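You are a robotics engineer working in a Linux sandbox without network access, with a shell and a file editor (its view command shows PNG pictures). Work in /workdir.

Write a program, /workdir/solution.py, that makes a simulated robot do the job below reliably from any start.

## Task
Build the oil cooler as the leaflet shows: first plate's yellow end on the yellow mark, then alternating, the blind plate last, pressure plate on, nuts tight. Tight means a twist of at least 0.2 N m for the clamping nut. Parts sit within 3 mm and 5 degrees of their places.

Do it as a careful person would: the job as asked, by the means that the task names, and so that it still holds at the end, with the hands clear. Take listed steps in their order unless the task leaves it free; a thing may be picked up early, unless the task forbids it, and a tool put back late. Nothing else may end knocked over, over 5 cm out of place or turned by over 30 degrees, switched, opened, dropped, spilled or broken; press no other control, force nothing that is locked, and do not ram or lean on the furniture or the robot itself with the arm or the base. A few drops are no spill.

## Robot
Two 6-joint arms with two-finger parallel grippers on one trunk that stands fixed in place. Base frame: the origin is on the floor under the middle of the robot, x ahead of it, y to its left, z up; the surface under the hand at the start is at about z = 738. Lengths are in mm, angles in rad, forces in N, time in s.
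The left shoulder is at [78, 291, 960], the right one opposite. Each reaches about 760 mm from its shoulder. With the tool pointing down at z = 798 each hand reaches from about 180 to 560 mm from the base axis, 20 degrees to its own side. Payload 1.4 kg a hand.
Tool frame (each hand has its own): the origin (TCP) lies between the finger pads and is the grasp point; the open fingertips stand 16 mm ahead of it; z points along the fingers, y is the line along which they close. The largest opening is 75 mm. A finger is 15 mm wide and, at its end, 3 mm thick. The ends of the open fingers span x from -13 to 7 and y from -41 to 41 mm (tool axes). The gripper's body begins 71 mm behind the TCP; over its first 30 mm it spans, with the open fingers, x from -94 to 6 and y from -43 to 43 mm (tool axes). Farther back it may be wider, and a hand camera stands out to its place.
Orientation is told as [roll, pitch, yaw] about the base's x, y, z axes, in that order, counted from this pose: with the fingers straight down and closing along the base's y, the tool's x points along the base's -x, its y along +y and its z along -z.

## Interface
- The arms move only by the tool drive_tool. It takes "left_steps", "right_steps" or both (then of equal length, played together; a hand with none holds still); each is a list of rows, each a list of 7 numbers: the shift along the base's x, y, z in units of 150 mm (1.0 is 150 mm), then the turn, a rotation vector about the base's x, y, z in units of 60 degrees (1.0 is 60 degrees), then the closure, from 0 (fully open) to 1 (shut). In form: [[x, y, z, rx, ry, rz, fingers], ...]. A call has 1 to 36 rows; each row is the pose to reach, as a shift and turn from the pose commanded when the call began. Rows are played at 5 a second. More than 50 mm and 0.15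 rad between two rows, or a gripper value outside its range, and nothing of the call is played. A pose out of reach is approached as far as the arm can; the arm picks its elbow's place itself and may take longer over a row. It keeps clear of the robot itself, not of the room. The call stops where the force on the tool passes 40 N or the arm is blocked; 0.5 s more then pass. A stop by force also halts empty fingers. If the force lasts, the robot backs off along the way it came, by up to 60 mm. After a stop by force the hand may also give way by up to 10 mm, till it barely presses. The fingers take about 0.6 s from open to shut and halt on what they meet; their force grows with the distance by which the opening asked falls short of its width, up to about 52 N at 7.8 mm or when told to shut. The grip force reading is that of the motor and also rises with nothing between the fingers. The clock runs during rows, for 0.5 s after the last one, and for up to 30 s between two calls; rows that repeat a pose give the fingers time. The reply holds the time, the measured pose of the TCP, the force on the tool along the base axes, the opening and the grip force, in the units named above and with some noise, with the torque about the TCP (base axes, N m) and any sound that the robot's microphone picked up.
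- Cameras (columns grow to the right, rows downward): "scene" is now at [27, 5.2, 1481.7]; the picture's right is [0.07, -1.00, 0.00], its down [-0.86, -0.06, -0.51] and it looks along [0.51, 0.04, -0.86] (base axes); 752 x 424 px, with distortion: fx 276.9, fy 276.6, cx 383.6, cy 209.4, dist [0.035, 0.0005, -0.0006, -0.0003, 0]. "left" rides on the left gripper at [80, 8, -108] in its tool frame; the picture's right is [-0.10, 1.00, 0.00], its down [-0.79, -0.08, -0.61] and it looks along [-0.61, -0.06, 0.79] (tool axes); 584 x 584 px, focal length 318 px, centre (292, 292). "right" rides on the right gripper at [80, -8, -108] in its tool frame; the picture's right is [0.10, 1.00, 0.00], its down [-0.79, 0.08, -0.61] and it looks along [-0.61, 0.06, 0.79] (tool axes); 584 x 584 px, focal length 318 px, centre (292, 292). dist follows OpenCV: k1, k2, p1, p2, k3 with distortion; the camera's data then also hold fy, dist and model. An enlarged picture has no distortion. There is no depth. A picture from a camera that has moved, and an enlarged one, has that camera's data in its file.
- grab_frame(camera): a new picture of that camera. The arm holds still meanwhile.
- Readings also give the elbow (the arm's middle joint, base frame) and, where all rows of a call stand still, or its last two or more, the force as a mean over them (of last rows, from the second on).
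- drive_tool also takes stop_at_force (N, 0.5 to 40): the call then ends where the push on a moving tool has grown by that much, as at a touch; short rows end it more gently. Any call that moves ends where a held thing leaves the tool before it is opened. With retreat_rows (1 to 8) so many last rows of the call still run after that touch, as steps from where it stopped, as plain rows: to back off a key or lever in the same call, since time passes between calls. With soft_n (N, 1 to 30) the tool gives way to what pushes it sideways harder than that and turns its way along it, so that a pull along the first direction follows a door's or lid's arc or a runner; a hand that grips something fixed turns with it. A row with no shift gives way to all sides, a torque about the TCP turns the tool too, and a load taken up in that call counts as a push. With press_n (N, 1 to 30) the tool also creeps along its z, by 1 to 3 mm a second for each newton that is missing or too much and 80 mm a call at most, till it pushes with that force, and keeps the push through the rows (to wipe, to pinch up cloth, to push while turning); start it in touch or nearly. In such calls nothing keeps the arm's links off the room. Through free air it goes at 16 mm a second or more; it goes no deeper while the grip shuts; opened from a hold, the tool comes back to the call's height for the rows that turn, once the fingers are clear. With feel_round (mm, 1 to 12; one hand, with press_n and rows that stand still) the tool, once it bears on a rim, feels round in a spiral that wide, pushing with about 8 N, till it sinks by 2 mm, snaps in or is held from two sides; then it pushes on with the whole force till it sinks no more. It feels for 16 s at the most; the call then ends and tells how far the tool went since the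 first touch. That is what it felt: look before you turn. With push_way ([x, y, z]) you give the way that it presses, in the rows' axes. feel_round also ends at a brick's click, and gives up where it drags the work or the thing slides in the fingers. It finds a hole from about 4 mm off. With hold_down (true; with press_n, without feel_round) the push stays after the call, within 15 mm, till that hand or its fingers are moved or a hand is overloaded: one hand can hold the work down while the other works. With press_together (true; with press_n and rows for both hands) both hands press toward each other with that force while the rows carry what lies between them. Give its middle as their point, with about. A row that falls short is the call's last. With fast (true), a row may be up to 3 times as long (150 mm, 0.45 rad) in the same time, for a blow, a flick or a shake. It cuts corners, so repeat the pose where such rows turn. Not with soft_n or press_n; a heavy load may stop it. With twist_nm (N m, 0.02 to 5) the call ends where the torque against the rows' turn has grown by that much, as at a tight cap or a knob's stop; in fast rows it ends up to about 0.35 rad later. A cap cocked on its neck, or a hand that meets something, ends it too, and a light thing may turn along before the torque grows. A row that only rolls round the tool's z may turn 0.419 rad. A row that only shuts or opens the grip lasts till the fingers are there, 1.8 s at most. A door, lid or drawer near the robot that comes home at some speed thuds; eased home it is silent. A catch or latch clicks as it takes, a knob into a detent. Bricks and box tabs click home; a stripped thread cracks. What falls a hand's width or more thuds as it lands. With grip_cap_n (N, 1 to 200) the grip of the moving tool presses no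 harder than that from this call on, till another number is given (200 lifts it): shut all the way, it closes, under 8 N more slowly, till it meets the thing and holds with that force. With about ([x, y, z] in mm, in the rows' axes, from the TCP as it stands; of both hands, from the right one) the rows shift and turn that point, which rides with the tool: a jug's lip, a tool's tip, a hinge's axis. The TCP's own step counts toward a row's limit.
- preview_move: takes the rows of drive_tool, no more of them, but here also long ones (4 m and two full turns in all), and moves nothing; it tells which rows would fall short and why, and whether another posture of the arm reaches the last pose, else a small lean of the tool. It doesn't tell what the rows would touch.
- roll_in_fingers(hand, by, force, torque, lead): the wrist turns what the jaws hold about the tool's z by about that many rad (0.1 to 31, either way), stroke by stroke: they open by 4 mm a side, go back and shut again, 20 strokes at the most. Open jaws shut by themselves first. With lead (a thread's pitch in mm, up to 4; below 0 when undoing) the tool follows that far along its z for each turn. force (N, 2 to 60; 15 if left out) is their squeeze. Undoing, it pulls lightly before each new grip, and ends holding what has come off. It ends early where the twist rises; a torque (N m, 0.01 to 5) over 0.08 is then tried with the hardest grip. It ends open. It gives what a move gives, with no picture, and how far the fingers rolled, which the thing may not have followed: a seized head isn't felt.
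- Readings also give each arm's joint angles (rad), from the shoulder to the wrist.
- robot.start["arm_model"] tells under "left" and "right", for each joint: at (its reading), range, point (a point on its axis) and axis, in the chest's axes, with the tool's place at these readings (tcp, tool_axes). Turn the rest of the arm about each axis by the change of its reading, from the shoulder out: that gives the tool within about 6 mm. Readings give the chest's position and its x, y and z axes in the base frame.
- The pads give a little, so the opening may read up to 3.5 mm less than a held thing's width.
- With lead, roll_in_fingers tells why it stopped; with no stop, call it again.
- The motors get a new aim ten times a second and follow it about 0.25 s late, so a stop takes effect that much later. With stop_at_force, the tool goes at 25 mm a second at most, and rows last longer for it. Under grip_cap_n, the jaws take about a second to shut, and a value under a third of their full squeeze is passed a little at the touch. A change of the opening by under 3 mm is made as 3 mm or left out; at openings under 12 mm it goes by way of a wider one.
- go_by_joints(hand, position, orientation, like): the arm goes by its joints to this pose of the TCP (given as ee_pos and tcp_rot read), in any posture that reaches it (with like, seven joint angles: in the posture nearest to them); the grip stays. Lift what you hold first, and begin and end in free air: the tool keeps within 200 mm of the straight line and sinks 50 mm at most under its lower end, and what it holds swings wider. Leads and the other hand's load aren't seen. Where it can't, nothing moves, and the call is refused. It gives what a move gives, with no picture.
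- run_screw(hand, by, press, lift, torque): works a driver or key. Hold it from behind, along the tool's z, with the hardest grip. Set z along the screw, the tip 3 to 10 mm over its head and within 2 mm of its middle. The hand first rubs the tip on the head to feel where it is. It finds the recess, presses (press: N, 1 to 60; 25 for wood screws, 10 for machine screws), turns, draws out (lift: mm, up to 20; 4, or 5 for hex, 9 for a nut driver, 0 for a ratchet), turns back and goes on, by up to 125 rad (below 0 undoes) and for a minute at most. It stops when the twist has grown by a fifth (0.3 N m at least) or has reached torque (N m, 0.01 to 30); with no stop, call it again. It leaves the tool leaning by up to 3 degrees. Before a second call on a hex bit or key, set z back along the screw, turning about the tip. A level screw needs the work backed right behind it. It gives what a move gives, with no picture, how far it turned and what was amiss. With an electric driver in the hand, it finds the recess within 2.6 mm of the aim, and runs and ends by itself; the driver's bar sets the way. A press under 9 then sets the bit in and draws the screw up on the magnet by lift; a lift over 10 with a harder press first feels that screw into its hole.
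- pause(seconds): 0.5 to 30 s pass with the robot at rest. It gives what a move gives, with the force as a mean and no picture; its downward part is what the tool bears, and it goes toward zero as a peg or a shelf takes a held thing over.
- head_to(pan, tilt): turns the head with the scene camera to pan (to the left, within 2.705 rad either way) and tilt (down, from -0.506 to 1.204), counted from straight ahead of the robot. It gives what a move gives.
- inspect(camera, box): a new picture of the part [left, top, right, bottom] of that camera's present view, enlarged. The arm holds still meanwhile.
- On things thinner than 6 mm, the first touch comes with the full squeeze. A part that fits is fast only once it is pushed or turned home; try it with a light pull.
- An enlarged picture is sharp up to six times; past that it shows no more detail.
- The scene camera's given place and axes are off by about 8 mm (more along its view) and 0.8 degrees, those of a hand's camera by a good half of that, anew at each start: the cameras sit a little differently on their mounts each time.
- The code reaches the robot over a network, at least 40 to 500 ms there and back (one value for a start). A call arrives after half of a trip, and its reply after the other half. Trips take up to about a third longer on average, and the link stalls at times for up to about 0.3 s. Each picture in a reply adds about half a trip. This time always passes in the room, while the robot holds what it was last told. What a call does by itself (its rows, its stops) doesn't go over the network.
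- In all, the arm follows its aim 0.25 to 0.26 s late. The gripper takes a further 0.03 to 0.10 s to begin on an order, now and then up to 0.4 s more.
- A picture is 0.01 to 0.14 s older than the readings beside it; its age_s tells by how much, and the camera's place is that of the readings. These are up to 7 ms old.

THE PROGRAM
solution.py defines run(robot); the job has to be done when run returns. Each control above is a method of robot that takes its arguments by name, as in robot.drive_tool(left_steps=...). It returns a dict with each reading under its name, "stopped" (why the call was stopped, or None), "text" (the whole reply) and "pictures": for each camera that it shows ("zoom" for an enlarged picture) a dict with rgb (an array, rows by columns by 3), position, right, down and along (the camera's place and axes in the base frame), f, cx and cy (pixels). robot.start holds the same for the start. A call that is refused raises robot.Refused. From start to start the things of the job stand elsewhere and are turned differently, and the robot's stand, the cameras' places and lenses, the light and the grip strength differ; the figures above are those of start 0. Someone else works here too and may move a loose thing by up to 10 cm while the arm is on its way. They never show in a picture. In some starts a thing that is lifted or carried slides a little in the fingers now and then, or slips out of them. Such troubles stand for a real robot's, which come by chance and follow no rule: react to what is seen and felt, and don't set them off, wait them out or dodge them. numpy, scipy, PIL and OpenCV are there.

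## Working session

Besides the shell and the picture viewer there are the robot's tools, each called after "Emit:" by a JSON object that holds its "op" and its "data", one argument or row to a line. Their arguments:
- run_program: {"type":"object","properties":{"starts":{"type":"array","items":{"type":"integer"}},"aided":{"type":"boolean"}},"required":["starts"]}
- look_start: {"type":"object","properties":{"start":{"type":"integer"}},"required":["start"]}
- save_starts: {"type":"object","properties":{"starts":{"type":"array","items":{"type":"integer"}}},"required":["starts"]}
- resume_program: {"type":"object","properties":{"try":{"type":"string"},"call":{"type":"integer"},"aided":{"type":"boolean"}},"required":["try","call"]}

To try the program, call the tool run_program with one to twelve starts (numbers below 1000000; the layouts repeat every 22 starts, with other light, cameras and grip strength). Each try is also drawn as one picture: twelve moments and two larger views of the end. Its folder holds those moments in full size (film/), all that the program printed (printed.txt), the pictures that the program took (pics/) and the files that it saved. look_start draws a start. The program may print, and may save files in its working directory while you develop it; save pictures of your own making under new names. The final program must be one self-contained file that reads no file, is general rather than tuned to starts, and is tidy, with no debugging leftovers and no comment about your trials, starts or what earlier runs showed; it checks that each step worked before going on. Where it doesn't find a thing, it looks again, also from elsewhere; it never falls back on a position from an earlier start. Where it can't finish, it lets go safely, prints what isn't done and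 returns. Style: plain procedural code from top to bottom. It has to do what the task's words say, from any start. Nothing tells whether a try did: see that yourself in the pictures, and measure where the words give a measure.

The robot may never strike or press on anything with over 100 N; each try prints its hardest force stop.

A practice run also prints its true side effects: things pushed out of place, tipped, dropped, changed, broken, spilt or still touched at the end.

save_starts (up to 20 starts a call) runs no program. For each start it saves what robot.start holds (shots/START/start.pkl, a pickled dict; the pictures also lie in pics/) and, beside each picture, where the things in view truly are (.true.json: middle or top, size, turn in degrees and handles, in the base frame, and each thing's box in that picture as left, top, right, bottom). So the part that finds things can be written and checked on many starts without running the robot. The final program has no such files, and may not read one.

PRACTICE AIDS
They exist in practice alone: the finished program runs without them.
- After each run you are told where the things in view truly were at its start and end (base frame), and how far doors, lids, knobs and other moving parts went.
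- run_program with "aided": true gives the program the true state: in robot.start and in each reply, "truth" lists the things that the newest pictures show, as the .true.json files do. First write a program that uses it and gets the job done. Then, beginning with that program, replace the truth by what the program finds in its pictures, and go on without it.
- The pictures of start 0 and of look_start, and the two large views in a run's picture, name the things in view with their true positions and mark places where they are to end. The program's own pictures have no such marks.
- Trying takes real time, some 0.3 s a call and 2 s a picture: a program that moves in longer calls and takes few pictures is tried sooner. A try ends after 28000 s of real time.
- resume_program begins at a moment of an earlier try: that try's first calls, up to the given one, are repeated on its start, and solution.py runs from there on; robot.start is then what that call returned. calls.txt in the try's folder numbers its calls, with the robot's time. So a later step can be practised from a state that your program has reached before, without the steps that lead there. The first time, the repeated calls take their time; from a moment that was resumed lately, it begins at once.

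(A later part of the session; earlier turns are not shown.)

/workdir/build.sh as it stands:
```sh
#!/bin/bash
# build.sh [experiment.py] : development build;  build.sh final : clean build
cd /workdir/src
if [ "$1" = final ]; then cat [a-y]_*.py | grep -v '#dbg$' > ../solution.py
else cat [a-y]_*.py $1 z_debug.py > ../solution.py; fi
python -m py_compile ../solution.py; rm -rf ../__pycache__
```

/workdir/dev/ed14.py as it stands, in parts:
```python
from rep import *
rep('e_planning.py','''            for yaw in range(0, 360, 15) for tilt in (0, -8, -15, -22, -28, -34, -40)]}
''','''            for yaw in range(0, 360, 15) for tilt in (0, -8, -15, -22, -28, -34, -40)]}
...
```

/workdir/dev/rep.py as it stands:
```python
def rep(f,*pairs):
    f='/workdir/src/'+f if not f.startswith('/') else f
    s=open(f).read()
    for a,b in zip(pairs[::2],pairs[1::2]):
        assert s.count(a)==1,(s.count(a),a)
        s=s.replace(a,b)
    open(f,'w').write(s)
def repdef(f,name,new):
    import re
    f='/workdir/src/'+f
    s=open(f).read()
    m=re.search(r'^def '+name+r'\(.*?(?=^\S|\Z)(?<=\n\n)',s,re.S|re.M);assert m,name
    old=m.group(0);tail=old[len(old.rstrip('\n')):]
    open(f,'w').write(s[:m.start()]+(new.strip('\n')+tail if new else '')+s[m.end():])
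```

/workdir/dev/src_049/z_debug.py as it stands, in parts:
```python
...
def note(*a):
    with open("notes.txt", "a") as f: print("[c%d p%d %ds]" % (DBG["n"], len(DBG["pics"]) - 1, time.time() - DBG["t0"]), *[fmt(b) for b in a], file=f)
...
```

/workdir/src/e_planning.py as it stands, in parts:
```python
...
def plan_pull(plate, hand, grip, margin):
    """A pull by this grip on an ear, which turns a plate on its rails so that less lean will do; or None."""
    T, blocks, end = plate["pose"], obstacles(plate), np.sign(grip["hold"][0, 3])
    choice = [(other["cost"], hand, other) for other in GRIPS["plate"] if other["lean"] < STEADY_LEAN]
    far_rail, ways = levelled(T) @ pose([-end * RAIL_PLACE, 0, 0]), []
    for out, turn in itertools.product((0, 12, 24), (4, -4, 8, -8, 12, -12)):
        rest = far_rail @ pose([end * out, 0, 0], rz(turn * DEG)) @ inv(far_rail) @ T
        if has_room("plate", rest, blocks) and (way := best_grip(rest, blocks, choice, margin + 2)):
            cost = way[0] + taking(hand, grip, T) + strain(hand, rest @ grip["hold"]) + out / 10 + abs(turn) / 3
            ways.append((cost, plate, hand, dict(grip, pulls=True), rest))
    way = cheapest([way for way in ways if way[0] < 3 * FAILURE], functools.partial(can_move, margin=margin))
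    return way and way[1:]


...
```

Emit:
{"op": "run_program", "data": {
  "starts": [502,503,518,403]
}}

```text
start 502: the program ran to its end; ended at 2021 s after 1149 calls; force stops 0; side effects: none; picture: runs/055_start502/film.png
truly, at the start (base frame, mm): channel plate middle [398.0, 329.0, 763.0], turned -89.0 degrees; channel plate middle [486.0, 331.0, 763.0], turned -89.0 degrees; channel plate middle [574.0, 333.0, 763.0], turned -89.0 degrees; channel plate middle [662.0, 335.0, 763.0], turned -89.0 degrees; channel plate middle [372.0, -127.0, 763.0], turned -99.0 degrees; channel plate middle [459.0, -140.0, 763.0], turned -99.0 degrees; channel plate middle [546.0, -153.0, 763.0], turned -99.0 degrees; channel plate middle [633.0, -166.0, 763.0], turned -99.0 degrees; blind plate middle [657.0, 114.0, 763.0], turned -98.0 degrees; pressure plate middle [411.0, 101.0, 764.0], turned -87.0 degrees; clamping nut middle [383.0, 485.0, 755.0], turned -74.0 degrees; clamping nut middle [516.0, 467.0, 755.0], turned 13.0 degrees; clamping nut middle [385.0, -294.0, 755.0], turned -126.0 degrees; clamping nut middle [533.0, -303.0, 755.0], turned -110.0 degrees; drive shaft middle [458.0, -435.0, 833.0], turned -93.0 degrees; distance tube middle [461.0, -377.0, 829.0], turned -93.0 degrees
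truly, at the end (base frame, mm): channel plate middle [542.0, 99.0, 805.0], turned 87.0 degrees; channel plate middle [542.0, 99.0, 801.0], turned -93.0 degrees; channel plate middle [542.0, 99.0, 813.0], turned 87.0 degrees; channel plate middle [540.0, 100.0, 809.0], turned -93.0 degrees; channel plate middle [542.0, 98.0, 817.0], turned -93.0 degrees; channel plate middle [542.0, 98.0, 821.0], turned 87.0 degrees; pressure plate middle [541.0, 98.0, 852.0], turned -93.0 degrees; clamping nut middle [576.0, 45.0, 851.0], turned -137.0 degrees; clamping nut middle [502.0, 49.0, 851.0], turned -127.0 degrees; clamping nut middle [581.0, 149.0, 851.0], turned -116.0 degrees; clamping nut middle [507.0, 152.0, 851.0], turned -134.0 degrees; filter candle middle [423.0, -573.0, 818.0], turned -93.0 degrees; retaining cap middle [357.0, -518.0, 754.0], turned -93.0 degrees; bronze bush middle [344.0, -648.0, 761.0], turned -93.0 degrees; filter candle middle [420.0, -629.0, 818.0], turned -93.0 degrees; distance tube middle [455.0, -493.0, 829.0], turned -93.0 degrees
Looking again: the left arm was stopped: stopped in row 5 (left hand): the held thing left the tool; the commanded pose is now the measured one.

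start 503: the program ran to its end; ended at 1460 s after 1001 calls; force stops 0; side effects: none; picture: runs/055_start503/film.png
truly, at the start (base frame, mm): channel plate middle [410.0, 390.0, 761.0], turned -100.0 degrees; channel plate middle [497.0, 375.0, 761.0], turned -100.0 degrees; channel plate middle [584.0, 360.0, 761.0], turned -100.0 degrees; channel plate middle [671.0, 346.0, 761.0], turned -100.0 degrees; channel plate middle [338.0, -91.0, 761.0], turned -98.0 degrees; channel plate middle [425.0, -103.0, 761.0], turned -98.0 degrees; channel plate middle [513.0, -115.0, 761.0], turned -98.0 degrees; channel plate middle [600.0, -126.0, 761.0], turned -98.0 degrees; blind plate middle [646.0, 139.0, 761.0], turned -96.0 degrees; pressure plate middle [387.0, 136.0, 762.0], turned -102.0 degrees; clamping nut middle [535.0, 505.0, 753.0], turned -28.0 degrees; clamping nut middle [636.0, 490.0, 753.0], turned -84.0 degrees; clamping nut middle [346.0, -263.0, 753.0], turned -65.0 degrees; clamping nut middle [522.0, -263.0, 753.0], turned -109.0 degrees; distance tube middle [404.0, -478.0, 827.0], turned -96.0 degrees; drive shaft middle [410.0, -420.0, 831.0], turned -96.0 degrees
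truly, at the end (base frame, mm): channel plate middle [525.0, 107.0, 803.0], turned 84.0 degrees; channel plate middle [525.0, 107.0, 799.0], turned -96.0 degrees; pressure plate middle [524.0, 107.0, 849.0], turned -96.0 degrees; clamping nut middle [556.0, 52.0, 848.0], turned -105.0 degrees; clamping nut middle [568.0, 155.0, 848.0], turned -147.0 degrees; clamping nut middle [494.0, 163.0, 848.0], turned -75.0 degrees; clamping nut middle [483.0, 60.0, 848.0], turned -122.0 degrees; filter candle middle [367.0, -556.0, 816.0], turned -96.0 degrees; filter candle middle [361.0, -612.0, 816.0], turned -96.0 degrees; bronze bush middle [284.0, -626.0, 759.0], turned -96.0 degrees; retaining cap middle [304.0, -497.0, 752.0], turned -96.0 degrees; distance tube middle [404.0, -478.0, 827.0], turned -96.0 degrees; filter candle middle [423.0, -563.0, 816.0], turned -96.0 degrees; filter candle middle [417.0, -618.0, 816.0], turned -96.0 degrees; drive shaft middle [410.0, -420.0, 831.0], turned -96.0 degrees; candle holder middle [392.0, -587.0, 757.0], turned -96.0 degrees

start 518: the program ran to its end; ended at 1715 s after 1096 calls; force stops 0; side effects: none; picture: runs/055_start518/film.png
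truly, at the start (base frame, mm): channel plate middle [351.0, 294.0, 754.0], turned -86.0 degrees; channel plate middle [439.0, 300.0, 754.0], turned -86.0 degrees; channel plate middle [527.0, 306.0, 754.0], turned -86.0 degrees; channel plate middle [615.0, 312.0, 754.0], turned -86.0 degrees; channel plate middle [390.0, -173.0, 754.0], turned -94.0 degrees; channel plate middle [478.0, -180.0, 754.0], turned -94.0 degrees; channel plate middle [566.0, -187.0, 754.0], turned -94.0 degrees; channel plate middle [653.0, -193.0, 754.0], turned -94.0 degrees; blind plate middle [644.0, 65.0, 754.0], turned -82.0 degrees; pressure plate middle [377.0, 53.0, 755.0], turned -91.0 degrees; clamping nut middle [445.0, 446.0, 746.0], turned 69.0 degrees; clamping nut middle [546.0, 462.0, 746.0], turned -102.0 degrees; clamping nut middle [412.0, -314.0, 746.0], turned 178.0 degrees; clamping nut middle [682.0, -325.0, 746.0], turned -97.0 degrees; distance tube middle [481.0, -414.0, 820.0], turned -88.0 degrees; drive shaft middle [483.0, -472.0, 824.0], turned -88.0 degrees
truly, at the end (base frame, mm): channel plate middle [526.0, 66.0, 800.0], turned -88.0 degrees; channel plate middle [525.0, 66.0, 796.0], turned 92.0 degrees; channel plate middle [526.0, 66.0, 792.0], turned -88.0 degrees; channel plate middle [524.0, 66.0, 815.0], turned -88.0 degrees; channel plate middle [525.0, 66.0, 804.0], turned 91.0 degrees; channel plate middle [525.0, 67.0, 808.0], turned -89.0 degrees; channel plate middle [525.0, 66.0, 811.0], turned 91.0 degrees; pressure plate middle [525.0, 66.0, 842.0], turned -88.0 degrees; clamping nut middle [563.0, 16.0, 841.0], turned 14.0 degrees; clamping nut middle [561.0, 120.0, 841.0], turned -148.0 degrees; clamping nut middle [487.0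, 118.0, 841.0], turned 109.0 degrees; clamping nut middle [489.0, 14.0, 841.0], turned -142.0 degrees; retaining cap middle [389.0, -562.0, 745.0], turned -88.0 degrees; filter candle middle [459.0, -612.0, 809.0], turned -88.0 degrees; distance tube middle [485.0, -530.0, 820.0], turned -88.0 degrees; drive shaft middle [483.0, -472.0, 824.0], turned -88.0 degrees

start 403: the program ran to its end; ended at 1677 s after 1079 calls; force stops 0; side effects: none; picture: runs/055_start403/film.png
truly, at the start (base frame, mm): channel plate middle [370.0, 253.0, 747.0], turned -87.0 degrees; channel plate middle [458.0, 258.0, 747.0], turned -87.0 degrees; channel plate middle [546.0, 263.0, 747.0], turned -87.0 degrees; channel plate middle [634.0, 268.0, 747.0], turned -87.0 degrees; channel plate middle [420.0, -246.0, 747.0], turned -86.0 degrees; channel plate middle [507.0, -239.0, 747.0], turned -86.0 degrees; channel plate middle [595.0, -233.0, 747.0], turned -86.0 degrees; channel plate middle [683.0, -226.0, 747.0], turned -86.0 degrees; blind plate middle [658.0, 39.0, 747.0], turned -96.0 degrees; pressure plate middle [405.0, 13.0, 748.0], turned -85.0 degrees; clamping nut middle [343.0, 383.0, 739.0], turned -111.0 degrees; clamping nut middle [511.0, 400.0, 739.0], turned -83.0 degrees; clamping nut middle [410.0, -378.0, 739.0], turned -118.0 degrees; clamping nut middle [465.0, -396.0, 739.0], turned -114.0 degrees; plate rest middle [551.0, -236.0, 738.0], turned -86.0 degrees; scrap tray middle [542.0, 599.0, 746.0], turned -87.0 degrees
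truly, at the end (base frame, mm): channel plate middle [538.0, 2.0, 801.0], turned -87.0 degrees; channel plate middle [536.0, 2.0, 793.0], turned -87.0 degrees; channel plate middle [537.0, 2.0, 785.0], turned -87.0 degrees; channel plate middle [538.0, 2.0, 797.0], turned 93.0 degrees; channel plate middle [537.0, 2.0, 789.0], turned 93.0 degrees; channel plate middle [538.0, 2.0, 805.0], turned 93.0 degrees; pressure plate middle [537.0, 2.0, 836.0], turned -87.0 degrees; clamping nut middle [497.0, 52.0, 835.0], turned 144.0 degrees; clamping nut middle [571.0, 56.0, 835.0], turned -149.0 degrees; clamping nut middle [577.0, -47.0, 835.0], turned -76.0 degrees; clamping nut middle [503.0, -51.0, 835.0], turned -145.0 degrees; retaining cap middle [418.0, -630.0, 739.0], turned -87.0 degrees; distance tube middle [507.0, -479.0, 813.0], turned -87.0 degrees; drive shaft middle [510.0, -537.0, 818.0], turned -87.0 degrees; distance tube middle [513.0, -595.0, 813.0], turned -87.0 degrees; filter candle middle [490.0, -678.0, 803.0], turned -87.0 degrees
```

```bash
cd /workdir; for r in 502 503 518 403; do echo == $r; grep -h -E "STOPPED|TROUBLE|MOVED|SOUND" runs/055_start$r/notes.txt | cut -c1-170; grep -h -B5 -A14 "\] pull" runs/055_start$r/notes.txt | tr -s ' ' | cut -c1-190; done
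```

```text
== 502
[c441 p132 574s] STOPPED left time_s: 681.9
[c441 p132 574s] TROUBLE the left arm was stopped: stopped in row 5 (left hand): the held thing left the tool; the commanded pose is now the measured one ()
[c1101 p230 1788s] STOPPED left time_s: 1953.5
[c331 p105 454s] CHECKPOINT 9
[c331 p105 455s] PLAN plate [ 0. 0. 34.] [654.96 113.06 762.52 -0.06 0. 82.28] left [ 94.82 20.22 2.3 -159.72 -9.39 176.55] [646.69 137.19 762.52 -0.06 0. 94.28]
[c333 p106 459s] lying plate [-2.03 1.3 -0. -0.01 -0.09 -0.18] 0.94
[c335 p107 460s] lying plate [ 1.51 -1.17 1.48 -0.06 -0.02 0.08] 0.94
[c339 p107 463s] down [2.25 2.67 0.5 ] 1.89
[c340 p107 464s] pull 22.10 29.70
[c341 p107 465s] push [3.82 1.2 0.53]
[c342 p107 467s] push [2.17 1.33 0.26]
[c343 p107 468s] push [0.93 1.81 0.33]
[c344 p107 469s] push [0.69 1.51 0.19]
[c345 p107 471s] push [1.01 2.01 0.22]
[c347 p107 474s] PLAN plate [ 0. 0. 34.] [646.61 136.66 764. -0.13 -0.1 94.18] left [ 92.7 19.08 2.85 -168. 0. 180. ] [484.58 330.56 763.13 0. 0. 91.1 ]
[c350 p108 477s] lying plate [-0.28 1.93 -1.55 0. -0.1 -0.44] 0.94
[c352 p109 478s] lying plate [ 0.78 -1.04 -0.1 0.05 -0.02 0.08] 0.94
[c354 p109 480s] down [0.91 0.33 0.36] 12.62
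[c355 p109 481s] shut 22.20 23.08
[c357 p110 483s] held plate [-1.07 -0.39 0.44 -0.33 0.16 -0.72] 0.92 22.20
[c357 p110 483s] low way True
[c359 p111 489s] held plate [-0.06 -0.09 0.01 0.25 -0.07 0.1 ] 0.92 22.20
[c363 p111 494s] PLAN plate [ 0. 0. 34.] [484.58 330.56 763.13 0. 0. 91.1 ] left [ 5.48 -0. 6.06 180. 31. -0. ] 
== 503
== 518
== 403
[c298 p93 414s] CHECKPOINT 8
[c298 p93 415s] PLAN plate [ 0. 0. 30.] [ 681.63 -225.23 747.54 -0.06 -0.09 94.71] right [-88.43 20.02 2.68 160.93 18.98 -6.42] [ 670.13 -224.97 747.54 -0.06 -0.09 82.71]
[c302 p94 421s] lying plate [ 0.55 1.36 -5.31 0.39 0.3 0.21] 0.93
[c304 p95 422s] lying plate [-0.29 -0.62 1.47 0.28 0.41 -0.22] 0.92
[c310 p95 425s] down [0.36 2.18 0.14] 1.10
[c311 p95 426s] pull 22.40 26.80
[c312 p95 427s] push [3.17 0.76 0.74]
[c313 p95 428s] push [2.56 0.12 0.54]
[c314 p95 429s] push [2. 0.1 0.38]
[c315 p95 431s] push [1.33 0.53 0.38]
[c317 p95 433s] PLAN plate [ 0. 0. 30.] [ 669.44 -224.6 743.71 0.62 0.63 82.71] right [-92.7 19.08 2.85 168. 0. 0. ] [ 506.46 -239.29 746.89 0. 0. 94.68]
[c320 p96 436s] lying plate [ 0.33 0.13 -0.2 0.1 0.18 -0.11] 0.95
[c324 p97 438s] lying plate [ 0.05 -0.78 1.05 0.09 0.14 -0.07] 0.92
[c328 p97 440s] down [1.1 0.73 0.22] 2.52
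[c329 p97 441s] shut 22.40 23.08
[c331 p98 443s] held plate [ 0.19 -0.28 -1.66 -0.05 0.35 0.12] 0.94 22.40
[c331 p98 443s] low way True
[c333 p99 446s] held plate [-0.08 -0. -0.07 -0.06 -0.01 -0.01] 0.96 22.40
[c336 p99 450s] PLAN plate [ 0. 0. 30.] [ 506.46 -239.29 746.89 0. 0. 94.68] right [ 5.48 -0. 6.06 180. 31. -0. ] 
[c339 p100 455s] base [ 2.71 0.08 -0.23 0.04 -0.39 0.19] 0.77
--
[c368 p107 495s] CHECKPOINT 9
[c368 p107 497s] PLAN plate [ 0. 0. 34.] [657.27 38.63 746.05 -0.12 -0. 83.88] left [ 92.7 20.07 1.88 -160. 0. -180. ] [649.6 38.92 746.05 -0.12 -0. 91.88]
[c372 p108 504s] lying plate [ 0.12 0.28 -0.48 0.12 -0.01 0.06] 0.93
[c374 p109 505s] lying plate [-0.18 -1.07 1.5 -0.01 -0.01 0.04] 0.94
[c377 p109 506s] down [0.9 1.4 0.15] 4.32
[c378 p109 507s] pull 22.00 26.70
[c379 p109 508s] push [2.3 0.37 0.39]
[c380 p109 509s] push [1.1 0.09 0.14]
[c381 p109 510s] push [1.51 0.54 0.22]
[c383 p109 513s] PLAN plate [ 0. 0. 34.] [650.39 38.88 747.07 -0.01 -0.02 91.98] left [ 94.82 19.17 1.88 -165.79 -9.7 177.56] [543.42 262.62 746.89 0. 0. 93.58]
[c386 p110 516s] lying plate [-1.43 -0.12 -1.33 0.09 -0.05 0.29] 0.95
[c388 p111 517s] lying plate [ 0.26 -0.33 0.32 0.04 0.01 0.1 ] 0.93
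[c391 p111 519s] down [1.23 1.22 0.08] 12.23
[c392 p111 520s] shut 22.00 22.90
[c394 p112 521s] held plate [-0.03 -0.17 -0.22 0.39 0.25 0.11] 0.94 22.00
[c394 p112 522s] low way True
[c396 p113 526s] held plate [-0.01 -0.18 -0.3 0.1 -0.31 0.15] 0.94 22.00
[c399 p113 529s] PLAN plate [ 0. 0. 34.] [543.42 262.62 746.89 0. 0. 93.58] left [ 5.48 -0. 6.06 180. 31. -0. ] 
[c402 p114 535s] base [-1.74 1.75 -1.28 0.37 0.4 -0.22] 0.80
[c405 p115 538s] base [-0.07 0.42 -1.28 0.23 0.37 -0.06] 0.74
```

```bash
cd /workdir; grep -h -B6 "c441 p132 574s\] STOPPED" runs/055_start502/notes.txt | tr -s ' ' | cut -c1-170;  grep -h -B3 -A24 "c1101 p230 1788s\] STOPPED" runs/055_start502/notes.txt | grep -E "^\[|stopped" | tr -s ' ' | cut -c1-170; cat dev/m.py | head -30
cat > dev/e24.py <<'E'

def run(robot):
    note(robot.start["text"])
E
./build.sh ../dev/e24.py
```

```text
[c427 p129 562s] base [-1.29 0.34 0.46 -0.13 0.61 0.18] 0.91
[c429 p130 565s] lying nut [-2.19 -0.95 -0.24 0.14 0.17 0.03] 0.98
[c431 p131 566s] lying nut [-0.84 0.65 0.55 0.15 0.21 -0.01] 0.98
[c437 p131 570s] down [0.74 0.02 0.14] 145.11
[c438 p131 571s] shut 25.00 26.00
[c440 p132 573s] held nut [ 0.43 -0.81 -0.03 -0.11 -0.35 0.11] 1.00 25.00
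[c441 p132 574s] STOPPED left time_s: 681.9
[c1076 p229 1734s] stroke 112.52 [0.06 0.06 0.06 0.02 0.08 0.11 0.03] 51.20
[c1084 p229 1757s] stroke 77.92 [0.13 0.37 0.43 0.29 0.45] 50.70
[c1090 p230 1762s] lying nut [-0.74 0.28 -0.52 0.19 0.11 -0.01] 1.00
[c1101 p230 1788s] STOPPED left time_s: 1953.5
stopped in row 2 (left hand): the held thing left the tool; the commanded pose is now the measured one
[c1101 p230 1788s] stroke 79.62 [0.54 0.13 0.5 0.28] 40.20
[c1109 p230 1813s] stroke 77.16 [0.5 0.15 0.49 0.24 0.5 ] 50.70
[c1113 p231 1818s] lying nut [-0.91 0.83 -0.23 -0.05 -0.06 0.01] 0.93
# margins of runs
import re,glob,sys,numpy as np
def arr(s): return np.array(s.split(),float)
for d in sorted(sum([glob.glob('/workdir/runs/%s*'%r) for r in sys.argv[1:]],[])):
    try: N=open(d+'/notes.txt').read()
    except: continue
    def low(pat,n=2):
        v=sorted((float(m[1]),int(m[0])) for m in re.findall(r' p(\d+) \d+s\] '+pat,N));return ' '.join('%.2f(p%d)'%x for x in v[:n])
    print('==',d[14:],re.findall(r'\[c.*END.*',N),'hovers',N.count('] hover'),'nut at',N.count('] nut at'),'plans',N.count('] PLAN'),'downs',N.count('] down'),'lying',N.count('] lying'),'gaps',N.count('] GAP'),'sounds',N.count('SOUND'))
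    print('   base',low(r'base \[.*\] ([\d.]+)',3),'| lying',low(r'lying \w+ \[.*\] ([\d.]+)'),'| held',low(r'held \w+ \[.*\] ([\d.]+)'),'| seated',low(r'SEATED\? \[.*\] ([\d.]+)',1),'| view',low(r'view \w+ ([\d.]+)',1),'| fingers',low(r'fingers \w+ \[.*\] ([\d.]+)',1))
    B=np.array([arr(m) for m in re.findall(r'\] base \[(.*)\]',N)]);S=np.array([arr(m) for m in re.findall(r'SEATED\? \[(.*?)\]',N)])
    P=[(float(a),arr(b)) for a,b in re.findall(r'on pins ([\d.]+) \[(.*)\]',N)]
    if len(S): print('   base off',np.abs(B).max(0).round(1),'seat off',np.abs(S).max(0).round(1),'on pins moved',[round(a,1) for a,b in P])
    for l in re.findall(r'\[c.*(?:TROUBLE|Error)[^(]*',N): print('   ',l[:150])
```

Emit:
{"op": "resume_program", "data": {
  "try": "049_start518",
  "call": 521
}}

```text
start 518: the program ran to its end; ended at 727 s after 0 calls; force stops 0; side effects: none; picture: runs/056_start518/film.png
truly, at the start (base frame, mm): channel plate middle [351.0, 294.0, 754.0], turned -86.0 degrees; channel plate middle [439.0, 300.0, 754.0], turned -86.0 degrees; channel plate middle [527.0, 306.0, 754.0], turned -86.0 degrees; channel plate middle [615.0, 312.0, 754.0], turned -86.0 degrees; channel plate middle [390.0, -173.0, 754.0], turned -94.0 degrees; channel plate middle [478.0, -180.0, 754.0], turned -94.0 degrees; channel plate middle [566.0, -187.0, 754.0], turned -94.0 degrees; channel plate middle [653.0, -193.0, 754.0], turned -94.0 degrees; blind plate middle [644.0, 65.0, 754.0], turned -82.0 degrees; pressure plate middle [377.0, 53.0, 755.0], turned -91.0 degrees; clamping nut middle [445.0, 446.0, 746.0], turned 69.0 degrees; clamping nut middle [546.0, 462.0, 746.0], turned -102.0 degrees; clamping nut middle [412.0, -314.0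, 746.0], turned 178.0 degrees; clamping nut middle [682.0, -325.0, 746.0], turned -97.0 degrees; distance tube middle [481.0, -414.0, 820.0], turned -88.0 degrees; drive shaft middle [483.0, -472.0, 824.0], turned -88.0 degrees
truly, at the end (base frame, mm): channel plate middle [526.0, 66.0, 799.0], turned -88.0 degrees; channel plate middle [525.0, 67.0, 795.0], turned 92.0 degrees; channel plate middle [525.0, 66.0, 792.0], turned -88.0 degrees; channel plate middle [525.0, 66.0, 815.0], turned -89.0 degrees; channel plate middle [525.0, 66.0, 803.0], turned 92.0 degrees; channel plate middle [525.0, 67.0, 807.0], turned -88.0 degrees; channel plate middle [526.0, 66.0, 811.0], turned 92.0 degrees; blind plate middle [526.0, 66.0, 823.0], turned -88.0 degrees; pressure plate middle [525.0, 66.0, 842.0], turned -88.0 degrees; clamping nut middle [563.0, 16.0, 849.0], turned 23.0 degrees; clamping nut middle [546.0, 462.0, 746.0], turned -102.0 degrees; clamping nut middle [412.0, -314.0, 746.0], turned 178.0 degrees; clamping nut middle [682.0, -325.0, 746.0], turned -97.0 degrees; plate rest middle [644.0, 65.0, 745.0], turned -82.0 degrees; plate rest middle [522.0, -183.0, 745.0], turned -94.0 degrees; cooler leaflet middle [805.0, 120.0, 870.0], turned -88.0 degrees
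```

```bash
cd /workdir; cat runs/056_start518/notes.txt; sed -n 508,523p runs/049_start518/calls.txt | tr '\n' ';'; cp dev/final_049.py solution.py
```

```text
[c0 p-1 441s] time_s: 727.2
left_ee_pos: [559.1, 32.9, 941.4]
left_tcp_rot: [0.038, -0.499, -0.518]
left_ft_force: [-1.3, 0.1, -0.4]
left_torque: [0.01, -0.1, 0.01]
left_gripper_width: 39.6
left_grasp_force: 0.1
left_joint angles: [0.501, 1.096, 0.0, 0.34, 1.206, 1.6, -0.014]
left_elbow: [283.0, 177.9, 1081.0]
left hand out of reach, approached as far as the arm can: row 1 (row 1: the arm can't take that pose from this posture; short by 11.0 mm and 0.0 rad)
right_ee_pos: [195.7, -521.6, 1009.5]
right_tcp_rot: [0.015, 0.026, -0.07]
right_ft_force: [-1.3, 1.2, -1.9]
right_torque: [-0.06, 0.01, -0.03]
right_gripper_width: 69.8
right_grasp_force: 0.0
right_joint angles: [-0.892, 0.091, 0.0, 1.62, 1.461, 1.58, -0.822]
right_elbow: [88.0, -334.1, 1223.0]
left joints allow a turn about the tool's z of: [2.094, -2.094]
chest position: [-0.0, -0.1, 960.0]
chest axes: [[1.0, 0.0, 0.0], [0.0, 1.0, 0.0], [0.0, 0.0, 1.0]]
head pan, tilt: [0.0, 1.0]
[c0 p-1 441s] END None
508 715.4 s drive_tool;509 716.2 s drive_tool;510 717.2 s drive_tool;511 718.0 s drive_tool;512 718.9 s drive_tool;513 719.8 s drive_tool;514 720.7 s drive_tool;515 721.5 s drive_tool;516 723.0 s drive_tool;517 723.1 s inspect;518 723.4 s grab_frame;519 724.9 s drive_tool;520 726.3 s drive_tool;521 727.2 s drive_tool;522 728.4 s pause;523 729.7 s drive_tool;
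```

```bash
cd /workdir/dev; python - <<'E'
from rep import *
rep('e_planning.py','''so that less lean will do; or None."""''','''so that less lean will do.

    None if there is no such pull, or if it keeps failing."""''')
E
cd ..; ./build.sh final; awk 'length>120' solution.py; python dev/names.py; grep -n -E "note\(|trace\(|DBG|truth|open\(|pickle" solution.py; wc -l solution.py; cp solution.py dev/final_057.py; cp -r src dev/src_057; diff dev/final_049.py solution.py | grep -c '^[<>]'
```

```text
1729 solution.py
50
```

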